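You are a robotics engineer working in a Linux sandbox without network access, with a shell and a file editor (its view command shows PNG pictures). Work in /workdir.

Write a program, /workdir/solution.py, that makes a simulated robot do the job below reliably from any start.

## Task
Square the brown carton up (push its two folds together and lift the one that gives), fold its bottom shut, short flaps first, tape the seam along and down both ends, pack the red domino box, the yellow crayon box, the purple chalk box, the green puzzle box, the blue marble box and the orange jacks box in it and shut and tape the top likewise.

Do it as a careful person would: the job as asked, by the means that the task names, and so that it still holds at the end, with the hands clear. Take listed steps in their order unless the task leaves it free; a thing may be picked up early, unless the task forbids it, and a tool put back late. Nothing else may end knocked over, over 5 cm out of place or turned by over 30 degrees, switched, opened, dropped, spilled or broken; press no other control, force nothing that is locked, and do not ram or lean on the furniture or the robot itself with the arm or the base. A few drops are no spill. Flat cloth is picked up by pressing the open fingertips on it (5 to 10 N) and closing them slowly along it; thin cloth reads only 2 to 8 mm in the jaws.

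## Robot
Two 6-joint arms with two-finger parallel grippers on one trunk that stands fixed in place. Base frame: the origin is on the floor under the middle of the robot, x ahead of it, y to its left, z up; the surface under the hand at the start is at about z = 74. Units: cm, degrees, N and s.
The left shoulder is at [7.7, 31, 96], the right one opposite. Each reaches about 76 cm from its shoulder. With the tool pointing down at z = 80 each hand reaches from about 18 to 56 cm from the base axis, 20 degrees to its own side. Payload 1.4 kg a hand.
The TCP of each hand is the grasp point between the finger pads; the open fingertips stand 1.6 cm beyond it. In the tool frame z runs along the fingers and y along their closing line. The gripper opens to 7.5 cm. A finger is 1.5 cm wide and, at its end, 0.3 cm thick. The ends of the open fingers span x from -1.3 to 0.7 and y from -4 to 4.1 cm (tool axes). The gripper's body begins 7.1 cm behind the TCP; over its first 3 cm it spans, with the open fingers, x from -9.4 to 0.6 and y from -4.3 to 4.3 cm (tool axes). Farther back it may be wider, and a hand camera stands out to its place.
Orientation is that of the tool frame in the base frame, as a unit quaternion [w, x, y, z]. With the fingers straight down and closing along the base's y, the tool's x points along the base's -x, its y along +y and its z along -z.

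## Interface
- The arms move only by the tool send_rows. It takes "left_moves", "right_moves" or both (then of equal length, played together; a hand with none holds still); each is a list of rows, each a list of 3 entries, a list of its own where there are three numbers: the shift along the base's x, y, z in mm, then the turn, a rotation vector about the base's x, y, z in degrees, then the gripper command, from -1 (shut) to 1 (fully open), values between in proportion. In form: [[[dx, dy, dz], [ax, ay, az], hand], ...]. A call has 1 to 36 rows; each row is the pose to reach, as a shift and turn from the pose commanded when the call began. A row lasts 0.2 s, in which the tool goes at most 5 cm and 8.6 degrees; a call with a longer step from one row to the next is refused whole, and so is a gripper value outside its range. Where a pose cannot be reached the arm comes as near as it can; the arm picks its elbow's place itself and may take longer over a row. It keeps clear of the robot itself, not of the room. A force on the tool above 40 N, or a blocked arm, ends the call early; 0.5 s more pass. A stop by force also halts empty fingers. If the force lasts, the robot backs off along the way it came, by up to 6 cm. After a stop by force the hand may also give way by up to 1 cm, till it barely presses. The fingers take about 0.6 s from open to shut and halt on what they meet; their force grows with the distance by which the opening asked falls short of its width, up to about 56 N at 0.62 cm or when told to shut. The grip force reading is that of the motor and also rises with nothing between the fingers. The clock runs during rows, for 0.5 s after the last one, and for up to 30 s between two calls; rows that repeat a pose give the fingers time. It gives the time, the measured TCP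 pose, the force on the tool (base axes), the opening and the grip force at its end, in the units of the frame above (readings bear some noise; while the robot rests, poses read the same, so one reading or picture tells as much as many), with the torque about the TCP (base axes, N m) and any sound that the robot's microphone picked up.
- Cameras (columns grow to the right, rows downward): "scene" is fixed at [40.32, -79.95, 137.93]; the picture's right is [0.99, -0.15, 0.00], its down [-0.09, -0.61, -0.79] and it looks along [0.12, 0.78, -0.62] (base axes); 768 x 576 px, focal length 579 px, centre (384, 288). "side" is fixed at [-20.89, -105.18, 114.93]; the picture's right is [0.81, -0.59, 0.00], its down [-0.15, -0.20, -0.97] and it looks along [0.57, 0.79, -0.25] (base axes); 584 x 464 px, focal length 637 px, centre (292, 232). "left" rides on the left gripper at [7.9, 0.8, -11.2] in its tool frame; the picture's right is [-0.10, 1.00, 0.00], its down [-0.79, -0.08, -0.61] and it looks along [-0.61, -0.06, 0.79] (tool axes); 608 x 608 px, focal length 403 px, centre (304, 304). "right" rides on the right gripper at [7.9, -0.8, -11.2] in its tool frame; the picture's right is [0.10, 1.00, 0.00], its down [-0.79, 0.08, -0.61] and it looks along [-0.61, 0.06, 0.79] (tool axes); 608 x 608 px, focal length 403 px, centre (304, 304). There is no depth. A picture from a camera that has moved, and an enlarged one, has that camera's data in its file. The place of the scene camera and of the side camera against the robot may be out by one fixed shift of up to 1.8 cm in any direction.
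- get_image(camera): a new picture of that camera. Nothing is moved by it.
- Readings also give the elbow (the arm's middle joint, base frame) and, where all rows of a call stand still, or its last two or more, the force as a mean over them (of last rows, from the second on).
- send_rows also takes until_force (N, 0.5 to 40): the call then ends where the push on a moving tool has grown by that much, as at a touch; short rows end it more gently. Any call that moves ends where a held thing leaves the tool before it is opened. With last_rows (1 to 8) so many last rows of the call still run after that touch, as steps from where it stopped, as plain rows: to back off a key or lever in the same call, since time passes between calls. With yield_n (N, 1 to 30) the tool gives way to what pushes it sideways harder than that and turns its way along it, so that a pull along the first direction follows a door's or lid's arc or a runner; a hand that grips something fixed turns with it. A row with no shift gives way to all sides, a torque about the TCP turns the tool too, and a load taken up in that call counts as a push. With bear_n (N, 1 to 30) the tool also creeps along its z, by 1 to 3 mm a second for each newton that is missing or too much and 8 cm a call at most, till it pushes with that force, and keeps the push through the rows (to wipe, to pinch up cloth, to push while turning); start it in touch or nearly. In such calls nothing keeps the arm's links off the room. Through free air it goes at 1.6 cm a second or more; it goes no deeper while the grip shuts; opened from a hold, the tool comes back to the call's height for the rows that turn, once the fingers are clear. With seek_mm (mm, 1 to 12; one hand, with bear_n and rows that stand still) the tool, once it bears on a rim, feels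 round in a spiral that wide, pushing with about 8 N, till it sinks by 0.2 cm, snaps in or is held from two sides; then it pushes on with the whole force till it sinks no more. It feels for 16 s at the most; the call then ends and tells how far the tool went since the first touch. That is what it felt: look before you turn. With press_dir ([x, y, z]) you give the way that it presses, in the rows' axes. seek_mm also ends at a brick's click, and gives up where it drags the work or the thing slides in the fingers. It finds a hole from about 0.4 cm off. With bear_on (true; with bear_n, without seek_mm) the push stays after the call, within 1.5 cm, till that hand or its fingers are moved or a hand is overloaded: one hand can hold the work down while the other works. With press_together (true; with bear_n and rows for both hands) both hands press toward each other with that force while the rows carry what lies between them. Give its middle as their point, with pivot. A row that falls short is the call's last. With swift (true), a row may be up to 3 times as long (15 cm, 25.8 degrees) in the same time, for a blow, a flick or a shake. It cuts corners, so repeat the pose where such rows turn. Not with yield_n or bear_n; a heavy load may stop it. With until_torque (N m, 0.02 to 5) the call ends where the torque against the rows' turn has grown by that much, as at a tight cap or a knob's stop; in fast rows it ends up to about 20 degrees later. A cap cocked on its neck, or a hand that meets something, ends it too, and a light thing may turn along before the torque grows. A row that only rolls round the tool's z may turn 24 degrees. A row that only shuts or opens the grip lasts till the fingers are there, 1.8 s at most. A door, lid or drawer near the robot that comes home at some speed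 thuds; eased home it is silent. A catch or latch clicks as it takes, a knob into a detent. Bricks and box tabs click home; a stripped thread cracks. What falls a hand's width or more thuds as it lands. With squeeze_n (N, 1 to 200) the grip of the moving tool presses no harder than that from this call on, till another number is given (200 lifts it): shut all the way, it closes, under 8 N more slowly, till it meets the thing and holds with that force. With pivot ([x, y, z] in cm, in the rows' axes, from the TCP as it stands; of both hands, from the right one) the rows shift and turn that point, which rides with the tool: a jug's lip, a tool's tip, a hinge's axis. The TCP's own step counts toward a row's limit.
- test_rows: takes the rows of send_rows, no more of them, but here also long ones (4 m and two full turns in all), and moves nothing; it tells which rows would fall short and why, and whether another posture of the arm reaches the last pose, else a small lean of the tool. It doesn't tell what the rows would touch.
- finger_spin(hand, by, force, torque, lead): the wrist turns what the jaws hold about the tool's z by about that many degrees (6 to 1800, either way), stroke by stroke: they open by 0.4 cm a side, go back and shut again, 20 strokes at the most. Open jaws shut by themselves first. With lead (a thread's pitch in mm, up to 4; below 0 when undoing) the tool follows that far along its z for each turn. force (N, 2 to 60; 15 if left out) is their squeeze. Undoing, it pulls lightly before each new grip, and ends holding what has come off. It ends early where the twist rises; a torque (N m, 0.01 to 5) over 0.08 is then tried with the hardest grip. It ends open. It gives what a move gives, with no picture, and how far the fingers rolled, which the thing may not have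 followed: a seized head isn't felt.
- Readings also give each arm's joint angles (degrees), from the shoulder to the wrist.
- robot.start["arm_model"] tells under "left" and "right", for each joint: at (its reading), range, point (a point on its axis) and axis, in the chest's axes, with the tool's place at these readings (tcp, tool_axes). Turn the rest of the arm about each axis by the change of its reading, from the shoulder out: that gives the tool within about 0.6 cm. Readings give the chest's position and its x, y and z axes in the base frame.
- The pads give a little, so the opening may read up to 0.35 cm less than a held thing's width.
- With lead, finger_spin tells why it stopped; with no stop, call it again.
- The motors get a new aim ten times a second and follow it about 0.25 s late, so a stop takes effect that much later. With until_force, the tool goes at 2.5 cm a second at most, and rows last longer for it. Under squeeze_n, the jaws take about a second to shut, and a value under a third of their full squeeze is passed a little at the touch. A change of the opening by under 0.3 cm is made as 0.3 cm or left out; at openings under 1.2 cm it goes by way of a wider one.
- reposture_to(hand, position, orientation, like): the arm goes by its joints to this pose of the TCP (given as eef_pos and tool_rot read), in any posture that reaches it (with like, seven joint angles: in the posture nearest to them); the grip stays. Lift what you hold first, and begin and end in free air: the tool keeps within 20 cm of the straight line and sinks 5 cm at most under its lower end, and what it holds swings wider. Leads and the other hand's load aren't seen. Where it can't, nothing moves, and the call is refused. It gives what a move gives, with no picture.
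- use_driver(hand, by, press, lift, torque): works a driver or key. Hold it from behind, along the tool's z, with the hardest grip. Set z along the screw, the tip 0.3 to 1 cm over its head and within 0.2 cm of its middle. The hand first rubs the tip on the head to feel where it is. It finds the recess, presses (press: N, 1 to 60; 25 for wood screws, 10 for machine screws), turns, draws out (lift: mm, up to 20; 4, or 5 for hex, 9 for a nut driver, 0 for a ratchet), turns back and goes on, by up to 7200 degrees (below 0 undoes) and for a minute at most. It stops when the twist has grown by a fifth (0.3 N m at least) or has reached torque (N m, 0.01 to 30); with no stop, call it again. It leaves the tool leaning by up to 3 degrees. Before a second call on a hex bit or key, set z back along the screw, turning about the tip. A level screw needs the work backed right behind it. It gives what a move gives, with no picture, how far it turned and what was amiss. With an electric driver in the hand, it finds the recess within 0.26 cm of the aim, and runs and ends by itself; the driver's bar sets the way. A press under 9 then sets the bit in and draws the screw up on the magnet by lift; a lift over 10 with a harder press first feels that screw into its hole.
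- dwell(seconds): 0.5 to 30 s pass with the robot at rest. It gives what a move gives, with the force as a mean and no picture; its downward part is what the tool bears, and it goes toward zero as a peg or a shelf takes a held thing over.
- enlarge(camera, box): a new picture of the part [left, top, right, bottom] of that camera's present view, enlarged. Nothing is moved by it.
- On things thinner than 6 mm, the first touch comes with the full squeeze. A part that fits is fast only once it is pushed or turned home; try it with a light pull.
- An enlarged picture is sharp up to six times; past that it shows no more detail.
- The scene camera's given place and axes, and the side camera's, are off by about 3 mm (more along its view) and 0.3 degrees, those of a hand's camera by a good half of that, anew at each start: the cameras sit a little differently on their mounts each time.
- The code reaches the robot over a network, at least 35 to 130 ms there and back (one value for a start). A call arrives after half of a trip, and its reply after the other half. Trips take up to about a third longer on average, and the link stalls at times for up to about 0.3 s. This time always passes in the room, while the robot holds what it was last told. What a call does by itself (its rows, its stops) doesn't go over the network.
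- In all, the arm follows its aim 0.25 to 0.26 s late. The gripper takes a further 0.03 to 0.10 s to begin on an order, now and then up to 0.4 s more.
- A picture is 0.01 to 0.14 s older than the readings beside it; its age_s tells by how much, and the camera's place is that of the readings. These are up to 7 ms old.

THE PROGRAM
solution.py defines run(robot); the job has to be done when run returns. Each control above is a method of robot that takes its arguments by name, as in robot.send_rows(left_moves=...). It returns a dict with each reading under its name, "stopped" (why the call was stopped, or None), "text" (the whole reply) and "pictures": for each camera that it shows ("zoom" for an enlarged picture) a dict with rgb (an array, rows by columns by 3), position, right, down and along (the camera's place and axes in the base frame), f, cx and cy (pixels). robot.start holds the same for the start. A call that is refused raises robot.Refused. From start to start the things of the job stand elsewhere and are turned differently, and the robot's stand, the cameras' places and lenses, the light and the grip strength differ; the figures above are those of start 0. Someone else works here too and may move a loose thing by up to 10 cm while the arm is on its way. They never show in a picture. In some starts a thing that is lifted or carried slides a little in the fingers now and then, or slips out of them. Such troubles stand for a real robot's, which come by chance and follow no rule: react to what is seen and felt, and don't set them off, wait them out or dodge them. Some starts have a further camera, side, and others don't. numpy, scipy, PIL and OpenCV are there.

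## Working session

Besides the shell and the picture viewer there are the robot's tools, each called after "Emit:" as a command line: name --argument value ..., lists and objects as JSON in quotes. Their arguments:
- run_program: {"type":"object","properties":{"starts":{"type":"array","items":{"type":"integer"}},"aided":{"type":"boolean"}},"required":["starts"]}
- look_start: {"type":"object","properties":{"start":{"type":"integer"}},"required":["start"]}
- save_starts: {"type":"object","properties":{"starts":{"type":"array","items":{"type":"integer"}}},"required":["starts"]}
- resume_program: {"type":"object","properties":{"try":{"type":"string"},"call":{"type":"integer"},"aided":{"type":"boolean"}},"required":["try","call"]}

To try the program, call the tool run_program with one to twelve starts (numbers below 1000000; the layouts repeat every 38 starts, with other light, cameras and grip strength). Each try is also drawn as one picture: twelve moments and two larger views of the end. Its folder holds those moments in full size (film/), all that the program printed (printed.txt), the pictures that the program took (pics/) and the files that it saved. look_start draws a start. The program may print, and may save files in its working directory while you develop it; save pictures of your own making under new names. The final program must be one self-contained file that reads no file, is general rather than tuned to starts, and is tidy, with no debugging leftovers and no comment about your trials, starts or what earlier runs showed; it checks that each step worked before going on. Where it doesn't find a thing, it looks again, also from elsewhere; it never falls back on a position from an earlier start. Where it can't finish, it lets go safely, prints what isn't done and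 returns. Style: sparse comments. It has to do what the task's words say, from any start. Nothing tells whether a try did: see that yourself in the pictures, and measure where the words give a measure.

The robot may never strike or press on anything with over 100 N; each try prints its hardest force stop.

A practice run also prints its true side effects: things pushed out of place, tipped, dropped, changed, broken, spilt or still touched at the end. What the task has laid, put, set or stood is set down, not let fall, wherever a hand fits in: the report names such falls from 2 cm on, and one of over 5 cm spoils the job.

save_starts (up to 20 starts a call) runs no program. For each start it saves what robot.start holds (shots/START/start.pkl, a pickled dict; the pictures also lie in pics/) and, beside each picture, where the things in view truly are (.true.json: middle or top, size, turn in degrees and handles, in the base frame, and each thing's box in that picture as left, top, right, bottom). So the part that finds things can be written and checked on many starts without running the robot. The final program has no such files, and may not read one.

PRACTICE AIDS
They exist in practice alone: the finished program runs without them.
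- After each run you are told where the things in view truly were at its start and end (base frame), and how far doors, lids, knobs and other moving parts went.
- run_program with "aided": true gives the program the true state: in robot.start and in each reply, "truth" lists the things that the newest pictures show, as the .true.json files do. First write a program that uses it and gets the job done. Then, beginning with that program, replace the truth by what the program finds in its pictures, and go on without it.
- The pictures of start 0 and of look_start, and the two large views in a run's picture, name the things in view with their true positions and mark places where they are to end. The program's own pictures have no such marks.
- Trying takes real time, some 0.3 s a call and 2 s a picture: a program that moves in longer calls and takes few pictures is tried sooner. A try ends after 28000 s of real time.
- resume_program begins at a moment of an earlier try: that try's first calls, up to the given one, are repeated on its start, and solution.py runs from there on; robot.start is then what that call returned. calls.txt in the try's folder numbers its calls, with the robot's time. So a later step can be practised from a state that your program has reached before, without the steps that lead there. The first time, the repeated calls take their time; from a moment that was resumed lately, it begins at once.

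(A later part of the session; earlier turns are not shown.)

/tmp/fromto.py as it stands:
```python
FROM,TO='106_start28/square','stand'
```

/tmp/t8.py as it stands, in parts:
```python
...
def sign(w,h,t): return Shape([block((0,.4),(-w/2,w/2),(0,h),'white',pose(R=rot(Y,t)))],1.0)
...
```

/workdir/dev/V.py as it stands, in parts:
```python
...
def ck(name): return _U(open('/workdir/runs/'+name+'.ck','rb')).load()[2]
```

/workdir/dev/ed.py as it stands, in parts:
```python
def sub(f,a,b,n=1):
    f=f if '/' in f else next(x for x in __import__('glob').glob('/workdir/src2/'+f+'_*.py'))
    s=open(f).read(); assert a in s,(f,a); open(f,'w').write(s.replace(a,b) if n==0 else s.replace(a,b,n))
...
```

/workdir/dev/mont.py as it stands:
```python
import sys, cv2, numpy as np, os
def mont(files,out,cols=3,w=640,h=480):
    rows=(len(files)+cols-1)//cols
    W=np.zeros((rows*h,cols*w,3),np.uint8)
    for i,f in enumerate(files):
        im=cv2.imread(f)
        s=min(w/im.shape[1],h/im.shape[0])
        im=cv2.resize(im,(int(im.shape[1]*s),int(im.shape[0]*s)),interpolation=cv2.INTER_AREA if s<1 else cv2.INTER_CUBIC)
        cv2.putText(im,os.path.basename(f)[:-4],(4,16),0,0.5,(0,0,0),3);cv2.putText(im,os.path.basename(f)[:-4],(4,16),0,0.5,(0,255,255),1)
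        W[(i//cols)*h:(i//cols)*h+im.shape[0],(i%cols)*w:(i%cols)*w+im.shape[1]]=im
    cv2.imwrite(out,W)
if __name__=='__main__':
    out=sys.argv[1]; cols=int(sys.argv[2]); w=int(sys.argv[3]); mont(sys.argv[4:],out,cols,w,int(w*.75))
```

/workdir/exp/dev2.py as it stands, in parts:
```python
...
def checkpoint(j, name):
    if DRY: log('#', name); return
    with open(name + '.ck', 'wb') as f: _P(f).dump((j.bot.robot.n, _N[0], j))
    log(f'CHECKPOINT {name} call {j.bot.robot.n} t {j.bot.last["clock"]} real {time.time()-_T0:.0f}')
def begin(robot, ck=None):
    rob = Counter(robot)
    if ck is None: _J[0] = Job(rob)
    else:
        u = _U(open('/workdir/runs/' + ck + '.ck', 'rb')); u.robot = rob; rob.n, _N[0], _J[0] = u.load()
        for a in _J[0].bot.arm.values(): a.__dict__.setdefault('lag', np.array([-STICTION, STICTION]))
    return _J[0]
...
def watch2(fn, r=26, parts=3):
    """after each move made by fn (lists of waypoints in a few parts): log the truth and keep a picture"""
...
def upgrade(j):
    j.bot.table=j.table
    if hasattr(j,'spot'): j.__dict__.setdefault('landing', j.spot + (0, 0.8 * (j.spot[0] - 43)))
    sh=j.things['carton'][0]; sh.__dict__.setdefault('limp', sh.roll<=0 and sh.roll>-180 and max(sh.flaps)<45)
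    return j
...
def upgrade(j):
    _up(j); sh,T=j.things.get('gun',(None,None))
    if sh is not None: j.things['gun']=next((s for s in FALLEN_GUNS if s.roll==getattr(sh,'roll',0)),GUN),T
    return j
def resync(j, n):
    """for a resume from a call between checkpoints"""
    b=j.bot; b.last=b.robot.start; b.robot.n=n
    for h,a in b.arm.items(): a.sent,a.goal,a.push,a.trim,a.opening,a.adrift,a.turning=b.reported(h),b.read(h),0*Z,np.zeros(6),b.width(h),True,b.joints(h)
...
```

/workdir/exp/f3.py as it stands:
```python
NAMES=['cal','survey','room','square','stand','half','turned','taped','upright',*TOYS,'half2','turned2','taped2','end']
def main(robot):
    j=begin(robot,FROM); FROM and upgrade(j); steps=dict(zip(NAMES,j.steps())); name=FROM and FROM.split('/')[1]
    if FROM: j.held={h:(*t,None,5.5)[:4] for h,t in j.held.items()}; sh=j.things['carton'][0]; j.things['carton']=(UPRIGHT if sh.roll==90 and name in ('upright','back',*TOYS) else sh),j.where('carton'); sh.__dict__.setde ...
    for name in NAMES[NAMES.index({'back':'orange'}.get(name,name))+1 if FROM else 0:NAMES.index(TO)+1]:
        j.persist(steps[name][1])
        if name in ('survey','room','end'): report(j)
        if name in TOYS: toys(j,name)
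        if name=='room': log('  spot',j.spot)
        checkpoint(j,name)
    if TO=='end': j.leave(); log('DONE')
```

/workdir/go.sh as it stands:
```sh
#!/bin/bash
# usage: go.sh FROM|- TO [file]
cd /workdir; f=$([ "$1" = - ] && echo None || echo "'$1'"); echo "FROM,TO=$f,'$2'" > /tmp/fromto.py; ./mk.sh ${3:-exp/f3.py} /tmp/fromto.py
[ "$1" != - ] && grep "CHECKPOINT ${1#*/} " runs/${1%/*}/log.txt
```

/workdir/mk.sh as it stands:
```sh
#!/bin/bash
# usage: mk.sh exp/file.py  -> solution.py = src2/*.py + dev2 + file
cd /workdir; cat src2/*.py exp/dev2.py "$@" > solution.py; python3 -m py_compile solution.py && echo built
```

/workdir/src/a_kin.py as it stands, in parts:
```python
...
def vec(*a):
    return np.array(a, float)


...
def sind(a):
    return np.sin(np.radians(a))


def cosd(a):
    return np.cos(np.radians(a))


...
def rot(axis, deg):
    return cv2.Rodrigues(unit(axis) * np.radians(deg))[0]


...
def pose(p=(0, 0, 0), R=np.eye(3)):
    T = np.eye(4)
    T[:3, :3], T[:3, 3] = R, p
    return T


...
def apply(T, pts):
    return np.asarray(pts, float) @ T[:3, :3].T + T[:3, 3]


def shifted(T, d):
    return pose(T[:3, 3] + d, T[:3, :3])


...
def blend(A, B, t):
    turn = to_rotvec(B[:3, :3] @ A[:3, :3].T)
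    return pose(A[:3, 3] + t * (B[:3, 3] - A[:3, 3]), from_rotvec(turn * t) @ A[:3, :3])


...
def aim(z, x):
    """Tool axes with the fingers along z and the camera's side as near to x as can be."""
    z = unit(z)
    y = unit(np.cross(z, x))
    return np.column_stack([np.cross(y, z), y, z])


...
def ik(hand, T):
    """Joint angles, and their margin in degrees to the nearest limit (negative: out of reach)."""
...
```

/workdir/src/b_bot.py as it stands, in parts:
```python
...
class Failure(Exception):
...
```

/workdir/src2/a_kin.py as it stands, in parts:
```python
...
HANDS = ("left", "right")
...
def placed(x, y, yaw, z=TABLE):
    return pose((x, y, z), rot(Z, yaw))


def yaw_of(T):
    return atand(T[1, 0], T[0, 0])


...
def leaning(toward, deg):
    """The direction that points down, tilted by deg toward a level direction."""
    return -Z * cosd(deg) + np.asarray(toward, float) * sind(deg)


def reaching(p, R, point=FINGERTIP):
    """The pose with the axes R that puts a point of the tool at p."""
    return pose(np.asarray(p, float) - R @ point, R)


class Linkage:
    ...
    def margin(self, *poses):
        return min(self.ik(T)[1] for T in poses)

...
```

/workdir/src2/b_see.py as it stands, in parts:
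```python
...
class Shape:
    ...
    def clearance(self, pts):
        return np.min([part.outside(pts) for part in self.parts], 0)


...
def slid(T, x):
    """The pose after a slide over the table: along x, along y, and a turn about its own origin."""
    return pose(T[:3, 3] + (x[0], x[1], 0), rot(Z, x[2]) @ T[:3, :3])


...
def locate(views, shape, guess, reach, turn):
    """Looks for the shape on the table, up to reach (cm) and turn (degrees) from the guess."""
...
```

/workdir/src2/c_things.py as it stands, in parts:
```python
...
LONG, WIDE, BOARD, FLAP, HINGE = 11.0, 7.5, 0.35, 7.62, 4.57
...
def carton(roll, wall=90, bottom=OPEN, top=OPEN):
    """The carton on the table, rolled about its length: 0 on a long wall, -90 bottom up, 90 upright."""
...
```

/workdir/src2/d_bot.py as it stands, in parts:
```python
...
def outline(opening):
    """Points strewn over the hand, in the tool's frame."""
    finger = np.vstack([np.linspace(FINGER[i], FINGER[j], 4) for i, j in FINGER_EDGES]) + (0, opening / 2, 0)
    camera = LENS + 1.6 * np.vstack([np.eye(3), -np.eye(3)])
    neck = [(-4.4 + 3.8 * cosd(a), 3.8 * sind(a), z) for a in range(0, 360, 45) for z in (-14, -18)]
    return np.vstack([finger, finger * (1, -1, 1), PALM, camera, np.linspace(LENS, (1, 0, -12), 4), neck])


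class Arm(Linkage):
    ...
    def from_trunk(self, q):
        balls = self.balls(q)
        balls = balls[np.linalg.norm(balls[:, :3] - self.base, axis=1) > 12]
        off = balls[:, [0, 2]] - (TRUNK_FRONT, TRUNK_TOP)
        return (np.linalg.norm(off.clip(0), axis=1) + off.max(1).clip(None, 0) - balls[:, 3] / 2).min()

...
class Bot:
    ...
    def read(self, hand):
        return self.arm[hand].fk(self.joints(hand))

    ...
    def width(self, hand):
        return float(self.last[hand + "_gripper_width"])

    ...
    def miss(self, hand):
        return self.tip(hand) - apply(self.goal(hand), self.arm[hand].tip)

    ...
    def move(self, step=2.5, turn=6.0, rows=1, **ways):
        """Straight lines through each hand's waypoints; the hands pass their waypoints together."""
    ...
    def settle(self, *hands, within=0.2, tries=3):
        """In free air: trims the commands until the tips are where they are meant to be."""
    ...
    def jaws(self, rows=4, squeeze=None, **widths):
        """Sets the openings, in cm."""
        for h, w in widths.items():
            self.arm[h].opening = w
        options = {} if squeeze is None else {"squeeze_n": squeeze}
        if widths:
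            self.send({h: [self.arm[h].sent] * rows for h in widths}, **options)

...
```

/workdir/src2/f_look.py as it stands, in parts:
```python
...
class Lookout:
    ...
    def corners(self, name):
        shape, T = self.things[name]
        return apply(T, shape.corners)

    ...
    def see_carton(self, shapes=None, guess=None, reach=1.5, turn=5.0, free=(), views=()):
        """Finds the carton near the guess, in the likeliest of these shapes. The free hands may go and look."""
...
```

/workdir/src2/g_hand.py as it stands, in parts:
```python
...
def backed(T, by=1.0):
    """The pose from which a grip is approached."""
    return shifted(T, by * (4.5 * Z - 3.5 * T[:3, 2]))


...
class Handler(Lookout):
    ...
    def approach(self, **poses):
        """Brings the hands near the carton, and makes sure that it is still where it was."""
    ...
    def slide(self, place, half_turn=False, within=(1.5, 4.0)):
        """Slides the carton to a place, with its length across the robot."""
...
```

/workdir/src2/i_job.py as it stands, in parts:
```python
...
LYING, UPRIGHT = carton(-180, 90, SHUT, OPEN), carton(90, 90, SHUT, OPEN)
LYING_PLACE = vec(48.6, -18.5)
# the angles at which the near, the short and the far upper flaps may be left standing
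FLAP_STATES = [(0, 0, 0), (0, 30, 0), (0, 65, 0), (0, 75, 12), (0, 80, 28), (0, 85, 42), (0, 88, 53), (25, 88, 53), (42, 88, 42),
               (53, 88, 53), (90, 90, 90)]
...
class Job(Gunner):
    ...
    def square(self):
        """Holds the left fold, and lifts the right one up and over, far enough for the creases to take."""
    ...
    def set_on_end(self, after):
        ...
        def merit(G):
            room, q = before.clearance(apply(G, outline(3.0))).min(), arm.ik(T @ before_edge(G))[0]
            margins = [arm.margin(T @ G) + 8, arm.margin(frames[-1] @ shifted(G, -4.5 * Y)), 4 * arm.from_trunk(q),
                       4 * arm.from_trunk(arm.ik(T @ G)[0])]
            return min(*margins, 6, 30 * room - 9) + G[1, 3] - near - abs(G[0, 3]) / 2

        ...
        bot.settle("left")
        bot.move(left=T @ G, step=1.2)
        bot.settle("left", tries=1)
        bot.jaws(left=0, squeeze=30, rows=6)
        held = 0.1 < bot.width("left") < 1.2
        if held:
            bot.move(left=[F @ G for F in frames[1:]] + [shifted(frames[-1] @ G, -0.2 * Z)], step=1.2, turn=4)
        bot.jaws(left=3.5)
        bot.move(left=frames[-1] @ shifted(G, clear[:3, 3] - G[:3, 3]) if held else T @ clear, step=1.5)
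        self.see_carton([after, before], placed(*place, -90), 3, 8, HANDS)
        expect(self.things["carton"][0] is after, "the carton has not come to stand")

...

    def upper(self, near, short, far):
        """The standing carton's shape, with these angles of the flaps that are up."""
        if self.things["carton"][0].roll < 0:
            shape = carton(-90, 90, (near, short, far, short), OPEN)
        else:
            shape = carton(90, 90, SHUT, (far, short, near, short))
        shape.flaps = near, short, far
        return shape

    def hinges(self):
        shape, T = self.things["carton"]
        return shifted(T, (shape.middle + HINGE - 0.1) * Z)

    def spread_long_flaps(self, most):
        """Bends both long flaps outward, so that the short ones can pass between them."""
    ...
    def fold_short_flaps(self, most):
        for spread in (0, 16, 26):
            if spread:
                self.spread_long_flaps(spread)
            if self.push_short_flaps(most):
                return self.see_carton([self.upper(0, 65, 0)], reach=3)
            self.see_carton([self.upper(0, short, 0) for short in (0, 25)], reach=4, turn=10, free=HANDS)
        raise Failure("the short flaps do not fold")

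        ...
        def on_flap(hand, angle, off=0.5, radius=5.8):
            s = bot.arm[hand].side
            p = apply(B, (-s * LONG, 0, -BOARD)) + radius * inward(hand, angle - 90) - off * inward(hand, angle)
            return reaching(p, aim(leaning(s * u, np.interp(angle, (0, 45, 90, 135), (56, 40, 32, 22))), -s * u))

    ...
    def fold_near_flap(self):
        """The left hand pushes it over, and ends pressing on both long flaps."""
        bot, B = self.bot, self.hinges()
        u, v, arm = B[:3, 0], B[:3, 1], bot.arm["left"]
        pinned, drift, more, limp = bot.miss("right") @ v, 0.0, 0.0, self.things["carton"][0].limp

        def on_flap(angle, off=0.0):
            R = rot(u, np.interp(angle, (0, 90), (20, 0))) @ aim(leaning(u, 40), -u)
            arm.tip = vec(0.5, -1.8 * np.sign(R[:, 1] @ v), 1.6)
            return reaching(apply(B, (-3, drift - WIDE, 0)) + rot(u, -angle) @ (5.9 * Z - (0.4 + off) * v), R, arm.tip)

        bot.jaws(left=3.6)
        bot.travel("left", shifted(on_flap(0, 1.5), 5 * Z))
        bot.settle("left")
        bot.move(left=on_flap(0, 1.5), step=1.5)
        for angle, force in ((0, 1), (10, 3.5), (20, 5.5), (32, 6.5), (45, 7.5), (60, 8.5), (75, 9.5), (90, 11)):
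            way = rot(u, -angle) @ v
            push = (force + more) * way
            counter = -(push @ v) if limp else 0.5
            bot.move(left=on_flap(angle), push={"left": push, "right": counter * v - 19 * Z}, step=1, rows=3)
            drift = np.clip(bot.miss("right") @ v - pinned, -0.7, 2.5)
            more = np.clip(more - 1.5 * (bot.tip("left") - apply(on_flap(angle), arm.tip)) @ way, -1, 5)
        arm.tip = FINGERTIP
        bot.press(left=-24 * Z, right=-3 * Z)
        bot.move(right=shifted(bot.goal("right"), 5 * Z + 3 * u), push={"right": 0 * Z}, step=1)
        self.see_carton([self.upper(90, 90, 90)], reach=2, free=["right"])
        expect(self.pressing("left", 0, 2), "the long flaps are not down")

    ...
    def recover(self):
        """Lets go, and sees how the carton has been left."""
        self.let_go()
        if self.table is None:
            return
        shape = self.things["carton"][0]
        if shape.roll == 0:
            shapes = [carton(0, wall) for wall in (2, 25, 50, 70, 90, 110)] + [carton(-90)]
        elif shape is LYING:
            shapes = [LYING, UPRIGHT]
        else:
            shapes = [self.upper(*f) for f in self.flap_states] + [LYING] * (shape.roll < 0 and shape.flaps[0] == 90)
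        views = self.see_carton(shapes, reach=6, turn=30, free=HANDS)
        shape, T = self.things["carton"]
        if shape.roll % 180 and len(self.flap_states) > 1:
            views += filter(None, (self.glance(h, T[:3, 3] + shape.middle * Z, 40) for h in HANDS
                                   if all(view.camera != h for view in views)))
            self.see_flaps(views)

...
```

```bash
cd /workdir; grep -n "limp" src2/*.py /tmp/*.py src/*.py 2>/dev/null | cut -c1-210 | head -30; ls runs/106_start28 | grep -v "^s0" ; grep -h "fold_near_flap" runs/106_start{13,23,25,26,27}/log.txt | cut -c1-200
```

```text
src2/c_things.py:33:    shape.middle, shape.roll, shape.wall, shape.flaps, shape.limp = -low, roll, wall, (0, 0, 0), max(bottom) < 45
src2/g_hand.py:343:        force = 5 if shape.limp else (3.5 + 0.3 * half) * (1.3 if shape.roll == 90 else 1)
src2/i_job.py:379:        pinned, drift, more, limp = bot.miss("right") @ v, 0.0, 0.0, self.things["carton"][0].limp
src2/i_job.py:393:            counter = -(push @ v) if limp else 0.5
src2/i_job.py:452:        if self.things["carton"][0].limp:
/tmp/i_job_couple.py:388:        pinned, drift, more, limp = bot.miss("right") @ v, 0.0, 0.0, self.things["carton"][0].limp
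/tmp/i_job_couple.py:402:            counter = -(push @ v) if limp else 0.5
/tmp/i_job_couple.py:461:        if self.things["carton"][0].limp:
/tmp/keep.py:529:    shape.middle, shape.roll, shape.wall, shape.flaps, shape.limp = -low, roll, wall, (0, 0, 0), max(bottom) < 45
/tmp/keep.py:1522:        force = 5 if shape.limp else 11
/tmp/keep.py:2200:        if self.things["carton"][0].limp:
/tmp/keep.py:2520:    sh=j.things['carton'][0]; sh.__dict__.setdefault('limp', sh.roll<=0 and sh.roll>-180 and max(sh.flaps)<45)
cal.ck
calls.txt
film
film.png
joints.pk
log.txt
pics
printed.txt
room.ck
solution.py
square.ck
stand.ck
survey.ck
trace.txt
  see fold_and_tape:2317>fold_near_flap:2254 (43.1,-12.4,-86)->(45.3,-11.8,-85) r-90 w90 n523 sh0.74 sc0.58 v2 | [38.0, -12.4, 86.1] yaw -86.0 tilt 91 wall 89.6 bbf=90 fbf=90 lbf=90 rbf=90
  see fold_and_tape:2317>fold_near_flap:2254 (43.2,-12.6,-87)->(43.2,-12.6,-87) r90 w90 n204 sh0.89 sc0.76 v1 | [36.0, -12.6, 78.7] yaw 93.0 tilt 90 wall 91.1 bbf=90 btf=90 ftf=90 ltf=90 rbf=90 rtf=90
  see fold_and_tape:2317>fold_near_flap:2254 (42.3,-12.1,-91)->(44.2,-12.2,-91) r-90 w90 n312 sh0.83 sc0.38 v1 | [37.1, -12.5, 86.1] yaw -90.0 tilt 91 wall 90.6 bbf=90 btf=14 fbf=90 lbf=90 rbf=90
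  see fold_and_tape:2317>fold_near_flap:2254 (43.4,-12.0,-85)->(43.5,-12.0,-85) r90 w90 n451 sh0.75 sc0.45 v2 | [36.2, -13.0, 78.7] yaw 96.0 tilt 90 wall 92.4 btf=90 fbf=90 ftf=90 ltf=90 rbf=90 rtf=90
  see fold_and_tape:2317>fold_near_flap:2254 (44.1,-12.3,-88)->(45.4,-12.2,-90) r-90 w90 n335 sh0.76 sc0.45 v2 | [38.0, -12.6, 86.1] yaw -90.0 tilt 90 wall 89.7 bbf=90 fbf=89 lbf=90 rbf=90
  see fold_and_tape:2317>fold_near_flap:2254 (43.4,-12.4,-87)->(43.3,-12.5,-87) r90 w90 n242 sh0.68 sc0.54 v2 | [36.1, -12.9, 78.7] yaw 93.0 tilt 90 wall 91.3 bbf=90 btf=90 ftf=90 ltf=90 rbf=90 rtf=90
  see fold_and_tape:2317>fold_near_flap:2254 (48.2,-8.0,-87)->(49.4,-8.0,-86) r-90 w90 n421 sh0.66 sc0.27 v2 | [42.4, -8.6, 86.1] yaw -86.0 tilt 90 wall 88.5 bbf=90 fbf=90 lbf=90 rbf=90
  see fold_and_tape:2317>fold_near_flap:2254 (47.7,-10.0,-96)->(47.5,-9.9,-93) r90 w90 n321 sh0.78 sc0.31 v2 | [40.5, -9.7, 78.7] yaw 86.0 tilt 90 wall 90.4 bbf=90 btf=90 ftf=90 ltf=90 rbf=90 rtf=90
  see fold_and_tape:2317>fold_near_flap:2254 (43.1,-12.0,-86)->(44.3,-12.3,-86) r-90 w90 n487 sh0.68 sc0.35 v2 | [36.6, -12.7, 86.1] yaw -86.0 tilt 90 wall 89.6 bbf=90 btf=9 fbf=90 lbf=90 rbf=90
  see fold_and_tape:2317>fold_near_flap:2254 (43.4,-12.3,-86)->(43.4,-12.3,-86) r90 w90 n215 sh0.91 sc0.52 v1 | [35.7, -12.9, 78.7] yaw 94.0 tilt 90 wall 90.9 bbf=90 btf=90 ftf=90 ltf=90 rbf=90 rtf=90
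```

```bash
cd /workdir; for d in $(ls runs | awk -F_ '!s[$1]++'); do echo "$d $(grep -h 'pinned, drift\|counter = ' runs/$d/solution.py 2>/dev/null | tr -s ' ' | tr '\n' '|' | cut -c1-220)"; done | awk '{k=$0; sub(/^[^ ]+ /,"",k)} k!=p{print} {p=k}' | tail; sed -n 1,298p src2/b_see.py | grep -n "class Sighting" 
```

```text
049_start8  pinned, drift, more = bot.miss("right") @ v, 0.0, 0.0|
095_start1 
101_start10  pinned, drift, more, limp = bot.miss("right") @ v, 0.0, 0.0, self.things["carton"][0].limp| counter = -(push @ v) if limp else 0.5|
216:class Sighting:
```

```bash
cd /workdir; sed -n '/^class Sighting/,$p' src2/b_see.py; sed -n '/^def aim/,/^def /p;/^def reaching/,/^def /p;/^def leaning/,/^def /p' src2/a_kin.py
```

```text
class Sighting:
    """A pose of a shape, with the number of its edge points in sight, the share that fits and its doubt in cm."""

    def __init__(self, views, shape, T, reaches=(0.8, 0.5, 0.3, 0.2), move=slid, doubt=(3.0, 3.0, 30.0)):
        x = np.zeros(len(doubt))
        for reach in reaches:
            pairs = [(v, *v.edges(shape, move(T, x), reach)) for v in views]
            scales = [np.linalg.norm(v.T[:3, 3] - T[:3, 3]) / v.f for v in views]

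            def misses(x):
                U = move(T, x)
                return np.concatenate([((v.project(apply(U, p)) - at) * n).sum(1) * scale
                                       for (v, p, at, n, _), scale in zip(pairs, scales)])

            x, H = robust_fit(misses, x, reach / 2, np.array(doubt) * 8)
        self.shape, self.T, self.count = shape, move(T, x), sum(pair[4] for pair in pairs)
        self.share = (np.abs(misses(x)) < 0.2).sum() / max(self.count, 1)
        self.doubt = 0.4 * np.sqrt(np.diag(np.linalg.inv(H))[:2].sum())
        scores = np.array([v.agreement(shape, self.T, np.zeros((1, 3)), 0.35) for v in views])[..., 0]
        self.score, self.shown = scores[:, 0].sum() / max(scores[:, 1].sum(), 0.3), scores[:, 1].max()
        self.merit, self.evidence = self.score + self.share, self.count * (self.share + self.score / 2 - 0.3)
        found = sum(len(v.edges(shape, self.T, 0.35)[0]) for v in views) / max(self.count, 1)
        self.fair = self.count >= 40 and self.doubt < 0.3 and found + self.score > 0.5
        self.sure = self.fair and self.share > 0.55 and self.score > 0.25


def locate(views, shape, guess, reach, turn):
    """Looks for the shape on the table, up to reach (cm) and turn (degrees) from the guess."""
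    radius = np.linalg.norm(shape.corners[:, :2], axis=1).max()
    step, poses = float(np.clip(reach / 3, 0.5, min(2.0, radius / 4))), [guess]
    while True:
        pace = np.degrees(1.3 * step / radius)
        grid = step * np.arange(-int(reach / step + 0.5), int(reach / step + 0.5) + 1)
        shifts = np.array([(x, y, 0) for x in grid for y in grid])
        ranked = []
        for T in poses:
            for yaw in pace * np.arange(-int(turn / pace + 0.5), int(turn / pace + 0.5) + 1):
                U = slid(T, (0, 0, yaw))
                score = sum(v.agreement(shape, U, shifts, 0.8 * step)[0] for v in views)
                ranked.append((score.max(), shifted(U, shifts[score.argmax()])))
        ranked.sort(key=lambda r: -r[0])
        poses = []
        for score, T in ranked:
            apart = all(gap(T, U)[0] > 1.5 * step or gap(T, U)[1] > 2.5 * pace for U in poses)
            if apart and len(poses) < 3 and score >= ranked[0][0] - 0.3 * abs(ranked[0][0]):
                poses.append(T)
        if step <= 0.7:
            return max((Sighting(views, shape, T) for T in poses), key=lambda s: s.merit)
        step, reach, turn = step / 2, step, pace


def from_above(view, colour, height=0.0):
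    """For each cell of a level over the table: whether the view shows it, and how much it is of the colour."""
    pixels = view.project(CELLS + height * Z)
    free = view.sample(view.free, pixels)
    return free, free * view.sample(view.likeness(colour), pixels)


def spots(view, colour, height, size, count):
    """Where patches of a colour, about that many cm across, lie at a height over the table."""
    heat = ndimage.gaussian_filter(from_above(view, colour, height)[1], 0.7 * size)
    peaks = np.argwhere((heat == ndimage.maximum_filter(heat, int(2 * size))) & (heat > 0.15))
    return [CELLS[i, j] for i, j in sorted(peaks, key=lambda p: -heat[p[0], p[1]])[:count]]


class Tabletop:
    """The outline of the table, from the views that show its colour."""

    def __init__(self, views):
        seen, blue = np.sum([from_above(v, "table") for v in views], 0)
        solid = ndimage.binary_opening((blue > 0.7 * seen) & (seen > 0.9), iterations=3)
        labels, count = ndimage.label(solid)
        sizes = np.bincount(labels.ravel())
        keep = solid & (sizes[labels] > 0.15 * sizes[1:].max(initial=0))
        keep &= keep.sum(1, keepdims=True) > 36
        if not keep.any():
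            raise Failure("the table is not to be seen")
        self.outline = Prism(cv2.convexHull(CELLS[keep][:, :2].astype(np.float32))[:, 0], -1e3, 1e3, "table")
        self.bare = blue > 0.5 * seen

    def inset(self, pts):
        """How far inside the table's edge the outermost of the points lies."""
        return -self.outline.outside(np.asarray(pts, float)).max()
def aim(z, x):
    """Tool axes with the fingers along z and the camera's side as near to x as can be."""
    z = unit(z)
    y = unit(np.cross(z, x))
    return np.column_stack([np.cross(y, z), y, z])


def placed(x, y, yaw, z=TABLE):
def leaning(toward, deg):
    """The direction that points down, tilted by deg toward a level direction."""
    return -Z * cosd(deg) + np.asarray(toward, float) * sind(deg)


def reaching(p, R, point=FINGERTIP):
def reaching(p, R, point=FINGERTIP):
    """The pose with the axes R that puts a point of the tool at p."""
    return pose(np.asarray(p, float) - R @ point, R)


class Linkage:
    """An arm's kinematics, with the errors of its joints' zeros and of its place."""

    def __init__(self, hand):
        self.side = 1.0 if hand == "left" else -1.0
        self.offset, self.shift = np.zeros(6), np.zeros(3)

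    @property
    def base(self):
        return vec(6, 30 * self.side, 96) + self.shift

    def chain(self, q):
        """Shoulder, elbow, wrist pitch joint, wrist centre and the tool's pose."""
        s, q = self.side, q + self.offset
        yaw = rot(Z, -s * q[0])
        shoulder = self.base + 2 * yaw[:, 0]
        elbow = shoulder + UPPER * yaw @ vec(sind(q[1]), 0, cosd(q[1]))
        a = q[1] + q[2] - FORE_BEND
        pitch = elbow + FORE * yaw @ vec(sind(a), 0, cosd(a))
        Rp = yaw @ rot(Y, q[1] + q[2] + q[3] - 180)
        wrist = pitch - WRIST * Rp[:, 2]
        R = Rp @ rot(X, s * (q[4] - 90)) @ rot(Z, s * q[5]) @ DOWN
        return shoulder, elbow, pitch, wrist, pose(wrist + R @ TCP_FROM_WRIST, R)

    def fk(self, q):
        return self.chain(q)[4]

    def ik(self, T):
        """Joint angles, and their margin in degrees to the nearest limit (negative: out of reach)."""
        s = self.side
        w = T[:3, 3] - T[:3, :3] @ TCP_FROM_WRIST - self.base
        yaw = atand(w[1], w[0])
        M = rot(Z, -yaw) @ T[:3, :3] @ DOWN
        roll = -np.degrees(np.arcsin(np.clip(M[1, 2], -1, 1)))
        pitch, spin = atand(M[0, 2], M[2, 2]), atand(M[1, 0], M[1, 1])
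        r, h = np.hypot(w[0], w[1]) - 2 + WRIST * sind(pitch), w[2] + WRIST * cosd(pitch)
        d = np.hypot(r, h)
        bend = np.degrees(np.arccos(np.clip((d * d - UPPER ** 2 - FORE ** 2) / (2 * UPPER * FORE), -1, 1)))
        q2 = atand(r, h) - atand(FORE * sind(bend), UPPER + FORE * cosd(bend))
        q3 = bend + FORE_BEND
        q = vec(-s * yaw, q2, q3, pitch + 180 - q2 - q3, 90 + s * roll, s * spin) - self.offset
        return q, min((q - Q_LOW).min(), (Q_HIGH - q).min(), 6 * (UPPER + FORE - 0.4 - d))

    def margin(self, *poses):
        return min(self.ik(T)[1] for T in poses)

    def give(self, q, force, point):
        """The degrees by which the joints give while they exert this force at a point of the tool."""
        s = self.side
        shoulder, elbow, pitch, wrist, T = self.chain(q)
        across = rot(Z, -s * q[0])[:, 1]
        axes = [-s * Z, across, across, across, s * np.cross(across, unit(pitch - wrist)), -s * T[:3, 2]]
        places = [self.base, shoulder, elbow, pitch, wrist, wrist]
        torque = np.einsum("ij,ij->i", axes, np.cross(apply(T, point) - places, force)) / 100
        return np.degrees(torque / STIFFNESS)

    def eased(self, T, point=FINGERTIP, margin=3.0):
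        """The pose, spun and pitched about a point of the tool by as little as its reach asks for."""
        p, spin = apply(T, point), self.ik(T)[0][5]
        excess = np.clip(spin - np.clip(spin, Q_LOW[5] + margin + 1, Q_HIGH[5] - margin - 1), -14, 14)
        T = turned(T, rot(T[:3, 2], self.side * excess), p)
        across = np.cross(Z, apply(T, -TCP_FROM_WRIST) - self.base)
        best = None
        for deg in sorted(np.arange(-30, 61.0), key=abs):
            U = turned(T, rot(across, -deg), p)
            m = self.margin(U)
            if m >= margin:
                return U
            if best is None or m > best[0] + 0.2:
                best = m, U
        return best[1]
```

```bash
cd /workdir; cat > /tmp/t1.py <<'E'
exec(open('/workdir/dev/V.py').read())
for name in ('106_start28/square','106_start26/square','106_start13/square','106_start27/square'):
    j=ck(name); arm=j.bot.arm['left']; before,T=j.things['carton']; place=j.landing
    far, near = before.corners[:, 1].max(), before.corners[:, 1].min()
    last=placed(*place, -90) @ pose(-(WIDE + BOARD) * Y)@ pose(R=rot(X, -90)) @ pose(-far * Y)
    def pinch(x, lean, deep):
        R = aim(Y * cosd(lean) + X * sind(lean), Y * sind(lean) - X * cosd(lean))
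        return reaching((x, near + deep, 2 * WIDE + 1.5 * BOARD), R, vec(-0.3, 0, 1.2))
    def before_edge(G):
        raised = G @ pose(R=rot(X, 14 * np.sign(G[2, 1])))
        return shifted(raised, (near - 2.4 - G[1, 3]) * Y - X)
    out=[]
    for p in product((1, 0, -2, -4), (45, 52, 60, 68), (2.6, 3.2, 4)):
        G=pinch(*p); pts=apply(G, outline(3.0)); c=before.clearance(pts); room=c.min(); q = arm.ik(T @ before_edge(G))[0]
        m=[arm.margin(T @ G) + 8, arm.margin(last @ shifted(G, -4.5 * Y)), 4 * arm.from_trunk(q),4 * arm.from_trunk(arm.ik(T @ G)[0])]
        out.append((min(*m, 6, 30 * room - 9) + G[1, 3] - near - abs(G[0, 3]) / 2,p,np.round(m),room,outline(3.0)[c.argmin()],arm.margin(last@G)))
    print(name,place,T[:2,3])
    for o in sorted(out,key=lambda o:-o[0])[:5]: print('  %.1f'%o[0],o[1],o[2],'%.2f'%o[3],o[4],'%.0f'%o[5])
E
python3 /tmp/t1.py; grep -n "^STIFFNESS\|^Q_LOW\|^UPPER\|^TCP_FROM\|^FINGERTIP" src2/a_kin.py
```

```text
106_start28/square [ 46.  -10.6] [ 48.64 -11.9 ]
  -6.5 (-4, 60, 4) [ 8. -6.  8. 12.] 0.05 [ 0.7 -1.5 -6.5] 4
  -7.9 (-4, 60, 3.2) [ 7. -8.  8.  9.] 0.13 [ 0.7 -1.5 -6.5] 2
  -9.3 (-4, 68, 4) [ 8.  8. 11. 17.] -0.05 [ 0.7 -1.5 -6.5] 17
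  -10.1 (-4, 60, 2.6) [  6. -10.   8.   8.] 0.73 [ 0.7 -1.5 -6.5] 1
  -10.1 (-4, 68, 3.2) [ 7.  6. 11. 15.] -0.05 [ 0.7 -1.5 -6.5] 16
106_start26/square [49.  -8.2] [50.34 -3.67]
  -4.3 (-4, 68, 3.2) [-2. -5. 26. 26.] 0.16 [ 0.7 -1.5 -6.5] 5
  -6.3 (-4, 68, 2.6) [-3. -6. 26. 24.] 0.16 [ 0.7 -1.5 -6.5] 3
  -9.7 (-4, 68, 4) [ 0. -3. 26. 29.] -0.06 [-0.5 -4.8 -6.5] 6
  -10.5 (1, 68, 4) [  4. -10.  24.  29.] -0.17 [ 0.6  0.  -7.1] -1
  -11.0 (0, 68, 4) [ 3. -8. 24. 29.] -0.17 [ 0.6  0.  -7.1] 1
106_start13/square [ 43. -13.] [ 48.25 -10.27]
  1.4 (-4, 60, 2.6) [2. 2. 5. 5.] 0.73 [ 0.7 -1.5 -6.5] 13
  -1.6 (-2, 60, 2.6) [ 5. -2.  6.  6.] 0.77 [ 0.6  0.  -7.1] 8
  -2.6 (-2, 60, 3.2) [ 6. -1.  6.  8.] 0.17 [ 0.6  0.  -7.1] 10
  -3.3 (0, 60, 3.2) [ 9. -6.  6.  8.] 0.17 [ 0.6  0.  -7.1] 5
  -4.7 (-4, 60, 3.2) [2. 4. 5. 7.] 0.13 [ 0.7 -1.5 -6.5] 14
106_start27/square [ 43. -13.] [ 46.27 -10.56]
  0.7 (-4, 60, 2.6) [3. 1. 3. 1.] 0.73 [ 0.7 -1.5 -6.5] 12
  -2.2 (-2, 60, 2.6) [ 6. -3.  3.  1.] 0.77 [ 0.6  0.  -7.1] 8
  -2.6 (-2, 60, 3.2) [ 7. -1.  3.  2.] 0.17 [ 0.6  0.  -7.1] 9
  -3.7 (0, 60, 3.2) [10. -6.  3.  3.] 0.17 [ 0.6  0.  -7.1] 4
  -4.7 (-4, 60, 3.2) [4. 3. 3. 1.] 0.13 [ 0.7 -1.5 -6.5] 13
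19:Q_LOW = np.array([-148.0, -88, 2, -88, 2, -118])
21:UPPER, FORE, FORE_BEND, WRIST = 26.4, 25.224, 13.76, 7.4
22:TCP_FROM_WRIST = np.array([4.4, 0, 16.63])
23:STIFFNESS = np.array([80.0, 80, 80, 10, 10, 10])  # N m/rad
25:FINGERTIP = np.array([0, 0, 1.6])
```

```bash
cd /workdir; cat dev/ed.py; cat > /tmp/e.py <<'E'
exec(open('/workdir/dev/ed.py').read())
sub('i','''        pinned, drift, more, limp = bot.miss("right") @ v, 0.0, 0.0, self.things["carton"][0].limp''','''        pinned, drift, more = bot.miss("right") @ v, 0.0, 0.0''')
sub('i','''            push = (force + more) * way
            counter = -(push @ v) if limp else 0.5
            bot.move(left=on_flap(angle), push={"left": push, "right": counter * v - 19 * Z}, step=1, rows=3)
''','''            bot.move(left=on_flap(angle), push={"left": (force + more) * way, "right": 0.5 * v - 19 * Z}, step=1, rows=3)
''')
sub('i','''            margins = [arm.margin(T @ G) + 8, arm.margin(frames[-1] @ shifted(G, -4.5 * Y)), 4 * arm.from_trunk(q),
                       4 * arm.from_trunk(arm.ik(T @ G)[0])]
''','''            margins = [arm.margin(T @ G) + 8, arm.margin(frames[-1] @ G) - 4, 4 * arm.from_trunk(q),
                       4 * arm.from_trunk(arm.ik(T @ G)[0])]
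''')
sub('i','''        bot.move(left=frames[-1] @ shifted(G, clear[:3, 3] - G[:3, 3]) if held else T @ clear, step=1.5)
''','''        bot.move(left=frames[-1] @ shifted(G, clear[:3, 3] - G[:3, 3] - 2.5 * X) if held else T @ clear, step=1.5)
''')
sub('i','''    def upper(self, near, short, far):''','''    def see_shear(self):
        """Finds the sleeve on its end, and the angle of its end walls."""
        views = self.see_carton([carton(-90), *SHEARED], reach=3, turn=12, free=HANDS)
        for step in (7, 3):
            shape, T = self.things["carton"]
            seen = max((locate(views, carton(-90, shape.wall + d), T, 0.5, 4) for d in (0, -step, step)), key=lambda s: s.merit)
            self.things["carton"] = seen.shape, seen.T if seen.T[1, 0] < 0 else slid(seen.T, (0, 0, 180))
        return self.things["carton"]

    def true_up(self):
        """Sets the sleeve on its end square and in its place, if its flaps are all still up."""
        shape = self.things["carton"][0]
        if shape.roll > 0 or max(shape.flaps) >= 15:
            return
        for slack in (1, 1, 1.2, 1.4, 1.6):
            shape, T = self.see_shear()
            errors = np.linalg.norm(T[:2, 3] - self.landing), abs(yaw_of(T) + 90), abs(shape.wall - 90)
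            if (np.array(errors) < slack * vec(3.5, 8, 8)).all():
                self.things["carton"] = carton(-90), T
                return
            self.carry_sleeve(placed(*self.landing, yaw_of(T) - np.clip(yaw_of(T) + 90, -40, 40)))
        raise Failure("the carton does not stay square")

    def carry_sleeve(self, goal):
        """Pinches both short flaps, takes the sleeve to the goal and bends it square."""
        bot, (shape, T) = self.bot, self.things["carton"]
        beyond = 90 + np.clip(0.6 * (90 - shape.wall), -15, 15)
        stations = [(T, shape.wall, 0), *((blend(T, goal, t), np.interp(t, (0, 1), (shape.wall, 90)), 0.8) for t in (0, 0.5, 1)),
                    (goal, beyond, 0.8), (goal, 90, 0.8), (goal, 90, -0.3)]

        def path(hand, lean, along):
            poses = []
            for F, wall, up in stations:
                d = F[:3, :3] @ vec(cosd(wall), sind(wall), 0)
                p = apply(F, (-bot.arm[hand].side * (LONG + BOARD / 2), 0, 2 * shape.middle - 2.8 + up)) + along * d
                poses.append(reaching(p, aim(leaning(d, lean), -d), vec(-0.3, 0, 1.2)))
            return [backed(poses[0], 0.8), *poses, backed(poses[-1], 0.8)]

        paths = {h: max((path(h, *p) for p in product((30, 40, 20, 50, 10), (0, -2))),
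                        key=lambda poses: min(8, bot.arm[h].margin(*poses))) for h in HANDS}
        bot.jaws(left=5.5, right=5.5, rows=2)
        self.approach(**{h: p[0] for h, p in paths.items()})
        bot.settle(*HANDS)
        bot.move(**{h: p[1] for h, p in paths.items()}, step=1.2)
        bot.jaws(left=0, right=0, squeeze=40, rows=7)
        held = all(0.1 < bot.width(h) < 1.2 for h in HANDS)
        if held:
            bot.move(**{h: p[2:-1] for h, p in paths.items()}, step=1, turn=3, rows=3)
            self.things["carton"] = carton(-90), goal
        bot.jaws(left=4, right=4)
        bot.move(**{h: p[-1 if held else 0] for h, p in paths.items()}, step=1.5)

    def upper(self, near, short, far):''')
sub('i','''LYING_PLACE = vec(48.6, -18.5)
''','''SHEARED = [carton(-90, wall) for wall in (55, 72, 108, 125)]
LYING_PLACE = vec(48.6, -18.5)
''')
sub('i','''            if spread:
                self.spread_long_flaps(spread)
''','''            if spread:
                self.true_up()
                self.spread_long_flaps(spread)
''')
sub('i','''            self.see_carton([self.upper(0, short, 0) for short in (0, 25)], reach=4, turn=10, free=HANDS)
''','''            self.see_carton(self.standing([(0, 0, 0), (0, 25, 0)]), reach=4, turn=10, free=HANDS)
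''')
sub('i','''    def hinges(self):''','''    def standing(self, states):
        """The shapes that the standing carton may have, with its upper flaps in one of these states."""
        loose = self.things["carton"][0].roll < 0 and (0, 0, 0) in states
        return [self.upper(*state) for state in states] + SHEARED * loose

    def hinges(self):''')
sub('i','''        if self.things["carton"][0].limp:
            self.slide(self.landing, within=(3.5, 8))
''','''        if self.things["carton"][0].limp:
            self.true_up()
            self.slide(self.landing, within=(6, 13))
''')
sub('i','''            shapes = [self.upper(*f) for f in self.flap_states] + [LYING]''','''            shapes = self.standing(self.flap_states) + [LYING]''')
sub('i','''        if shape.roll % 180 and len(self.flap_states) > 1:''','''        if shape.roll % 180 and shape.wall == 90 and len(self.flap_states) > 1:''')
E
python3 /tmp/e.py; cat > exp/x1.py <<'E'
def main(robot):
    j=upgrade(begin(robot,FROM)); b=j.bot; resync(j,201)
    j.things['carton']=carton(-90),placed(43.1,-10.9,-94)
    watch2('carry_sleeve',r=24,parts=6)
    j.true_up(); checkpoint(j,'stand'); j.flap_states=FLAP_STATES[:3]
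    j.fold_short_flaps(120)
E
./go.sh 106_start28/stand stand exp/x1.py
```

```text
def sub(f,a,b,n=1):
    f=f if '/' in f else next(x for x in __import__('glob').glob('/workdir/src2/'+f+'_*.py'))
    s=open(f).read(); assert a in s,(f,a); open(f,'w').write(s.replace(a,b) if n==0 else s.replace(a,b,n))
def between(f,a,b,new):
    f=f if '/' in f else next(x for x in __import__('glob').glob('/workdir/src2/'+f+'_*.py'))
    s=open(f).read(); i=s.index(a); k=s.index(b,i+1) if b else len(s); open(f,'w').write(s[:i]+new+s[k:])
built
CHECKPOINT stand call 176 t 305.3 real 372
```

Emit:
resume_program --try "106_start28" --call 201 --aided true

```text
start 28: the program ran to its end; ended at 437 s after 69 calls; force stops 0; side effects: none; picture: runs/115_start28/film.png
truly, at the start (base frame, cm): brown carton middle [50.1, -8.5, 74.2], turned -105.0 degrees; red domino box middle [41.0, 20.7, 75.7], turned -34.0 degrees; brown carton inside top [46.2, -7.4, 81.8], turned -105.0 degrees; yellow crayon box middle [51.9, 18.2, 75.1], turned -89.0 degrees; purple chalk box middle [71.6, 28.1, 75.3], turned -96.0 degrees; green puzzle box middle [65.1, 7.8, 75.8], turned -74.0 degrees; blue marble box middle [63.1, 36.7, 75.8], turned 146.0 degrees; orange jacks box middle [51.9, 34.2, 75.5], turned -167.0 degrees; brown carton back bottom flap middle [38.0, -20.7, 75.1], turned to 0.0 degrees (shut 90.0, open 0.0); brown carton front bottom flap middle [42.0, -6.2, 74.2], turned to 0.0 degrees (shut 90.0, open 0.0); brown carton left bottom flap middle [43.3, -3.0, 74.8], turned to 0.0 degrees (shut 90.0, open 0.0); brown carton right bottom flap middle [37.5, -24.2, 74.4], turned to -0.0 degrees (shut 90.0, open 0.0); brown carton back wall middle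 [46.1, -22.9, 75.1], turned to 178.0 degrees (shut 90.0, open 0.0); brown carton left wall middle [51.0, -5.1, 74.8], turned to 2.0 degrees (shut 90.0, open 0.0); brown carton right wall middle [45.2, -26.3, 74.4], turned to 2.0 degrees (shut 90.0, open 0.0); brown carton back top flap middle [54.2, -25.1, 75.1], turned to 0.0 degrees (shut 90.0, open 0.0)
truly, at the end (base frame, cm): brown carton middle [38.0, -10.6, 86.1], turned -89.0 degrees; red domino box middle [41.0, 20.7, 75.7], turned -34.0 degrees; yellow crayon box middle [51.9, 18.2, 75.1], turned -89.0 degrees; purple chalk box middle [71.6, 28.1, 75.3], turned -96.0 degrees; green puzzle box middle [65.1, 7.8, 75.8], turned -74.0 degrees; blue marble box middle [63.1, 36.7, 75.8], turned 146.0 degrees; orange jacks box middle [51.9, 34.2, 75.5], turned -167.0 degrees; brown carton left bottom flap middle [45.5, -2.8, 91.9], turned to 65.0 degrees (shut 90.0, open 0.0); brown carton right bottom flap middle [45.8, -18.3, 91.9], turned to 65.3 degrees (shut 90.0, open 0.0); brown carton back bottom flap middle [53.3, -10.5, 94.5], turned to 1.0 degrees (shut 90.0, open 0.0); brown carton front bottom flap middle [38.0, -10.6, 94.5], turned to 0.0 degrees (shut 90.0, open 0.0); brown carton left wall middle [45.5, 0.6, 86.1], turned to 89.5 degrees (shut 90.0, open 0.0); brown carton right wall middle [45.8, -21.7, 86.1], turned to 89.5 degrees (shut 90.0, open 0.0); brown carton back wall middle [53.3, -10.5, 86.1], turned to 90.5 degrees (shut 90.0, open 0.0); brown carton left top flap middle [45.5, 0.6, 78.2], turned to -0.0 degrees (shut 90.0, open 0.0); brown carton right top flap middle [45.8, -21.8, 78.2], turned to -0.1 degrees (shut 90.0, open 0.0)
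truly, parts that move: brown carton back bottom flap turns from 90 (shut) to 0 (open) degrees: 0 at the start, -0.9 to 1.8 on the way, 1 at the end; brown carton front bottom flap turns from 90 (shut) to 0 (open) degrees: 0 at the start, 0 to 0 on the way, 0 at the end; brown carton left bottom flap turns from 90 (shut) to 0 (open) degrees: 0 at the start, -0.7 to 124.9 on the way, 65 at the end; brown carton right bottom flap turns from 90 (shut) to 0 (open) degrees: -0 at the start, -0.1 to 127.6 on the way, 65.3 at the end; brown carton back wall turns from 90 (shut) to 0 (open) degrees: 178 at the start, 75.5 to 178 on the way, 90.5 at the end; brown carton left wall turns from 90 (shut) to 0 (open) degrees: 2 at the start, 2 to 104.5 on the way, 89.5 at the end; brown carton right wall turns from 90 (shut) to 0 (open) degrees: 2 at the start, 2 to 104.5 on the way, 89.5 at the end; brown carton back top flap turns from 90 (shut) to 0 (open) degrees: 0 at the start, 0 to 1.1 on the way, 1 at the end
```

```bash
cd /workdir; cut -c1-170 runs/115_start28/log.txt; python3 dev/mont.py pics/a.png 4 400 runs/115_start28/*snap.png
```

```text
  see true_up:2086>see_shear:2073 (43.1,-10.9,-94)->(47.7,-11.1,-68) r-90 w55 n856 sh0.52 sc0.13 v3 | [39.8, -9.4, 86.1] yaw -68.0 tilt 90 wall 64.6 
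  TRUE carry_sleeve2114 [39.8, -9.4, 86.1] yaw -68.0 tilt 90 wall 64.6 
       l [41.6  0.5 95.1] e[ 0.1 -0.1  0. ] w5.55 | r [ 51.8 -19.8  95.4] e[-0.2  0.4  0.3] w5.52
  TRUE carry_sleeve2118 [39.6, -9.2, 86.9] yaw -68.0 tilt 91 wall 65.0 
       l [41.5  0.9 95.5] e[-0.   0.3 -0.4] w0.28 | r [ 51.7 -20.3  96. ] e[-0.3 -0.1  0.1] w0.28
  TRUE carry_sleeve2118 [38.4, -9.5, 86.8] yaw -78.0 tilt 91 wall 76.8 
       l [42.3  1.2 95.6] e[-0.4  0.5 -0.3] w0.28 | r [ 48.7 -21.2  95.6] e[-0.3  0.  -0.3] w0.28
  TRUE carry_sleeve2118 [37.6, -10.0, 86.8] yaw -89.0 tilt 91 wall 88.5 
       l [43.6  1.  95.6] e[-0.3  0.5 -0.3] w0.28 | r [ 45.9 -21.7  95.7] e[-0.1  0.  -0.2] w0.28
  TRUE carry_sleeve2118 [37.9, -11.7, 86.9] yaw -90.0 tilt 91 wall 104.5 
       l [43.7  0.5 95.8] e[-0.3  0.5 -0.1] w0.28 | r [ 45.9 -21.6  95.7] e[-0.1  0.2 -0.1] w0.28
  TRUE carry_sleeve2118 [37.9, -10.5, 86.6] yaw -90.0 tilt 91 wall 90.0 
       l [44.   0.6 95.2] e[ 0.1  0.  -0.7] w0.28 | r [ 45.7 -22.1  95.8] e[-0.2 -0.3 -0.1] w0.28
  TRUE carry_sleeve2118 [38.1, -10.6, 86.1] yaw -90.0 tilt 90 wall 89.2 
       l [44.1  0.6 94.8] e[ 0.2 -0.   0. ] w0.28 | r [ 46.  -22.2  95.3] e[ 0.  -0.4  0.5] w0.28
  TRUE carry_sleeve2121 [38.1, -10.6, 86.1] yaw -90.0 tilt 90 wall 89.2 
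       l [ 42.7   0.7 100.3] e[ 0.1  0.1 -0.5] w3.97 | r [ 44.6 -22.2 100.9] e[ 0.  -0.4  0.1] w3.97
  see true_up:2086>see_shear:2073 (46.0,-10.6,-90)->(46.3,-11.0,-90) r-90 w90 n411 sh0.93 sc0.58 v1 | [38.1, -10.6, 86.1] yaw -90.0 tilt 90 wall 89.2 
CHECKPOINT stand call 245 t 408.6 real 103
  see main:2746>fold_short_flaps:2169 (46.3,-11.0,-90)->(46.1,-10.9,-89) r-90 w90 n110 sh0.88 sc0.33 v1 | [38.0, -10.6, 86.1] yaw -89.0 tilt 90 wall 89.5 lbf=65 rbf=65
```

View /workdir/pics/a.png

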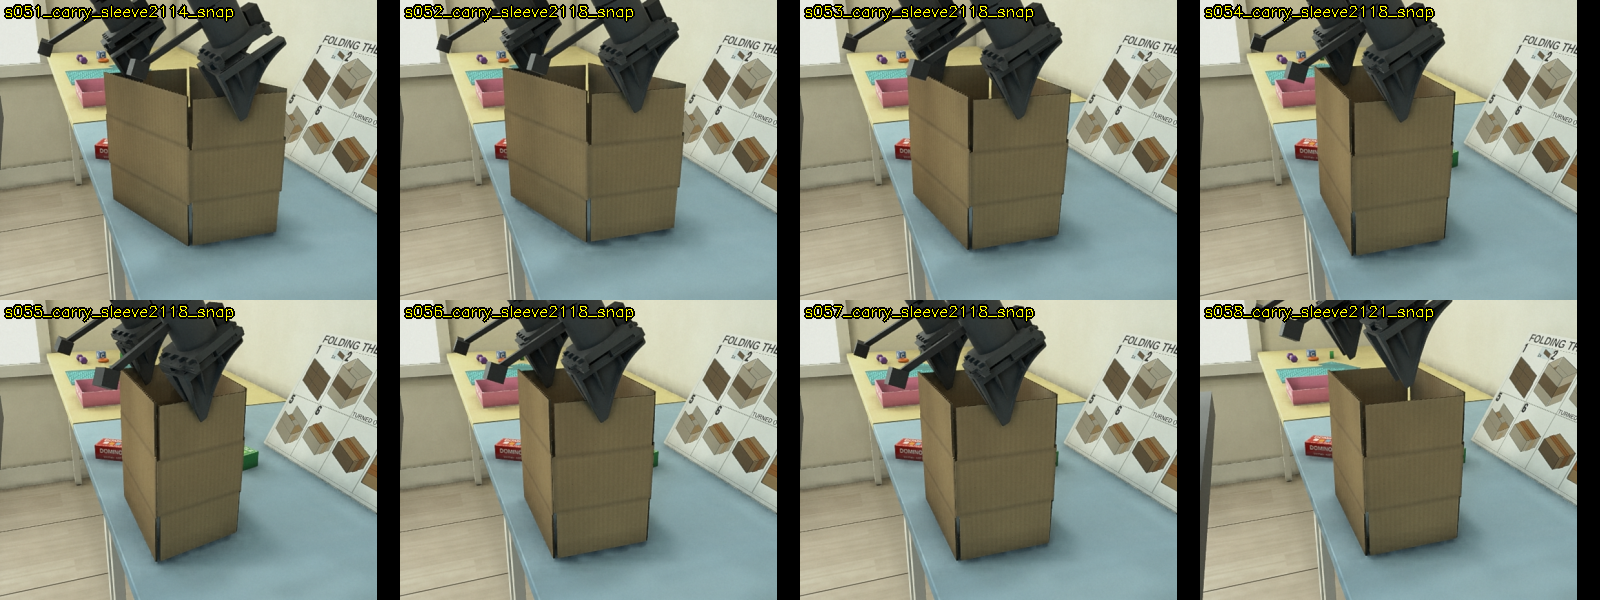

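```bash
cd /workdir; ./go.sh - end
```

```text
built
```

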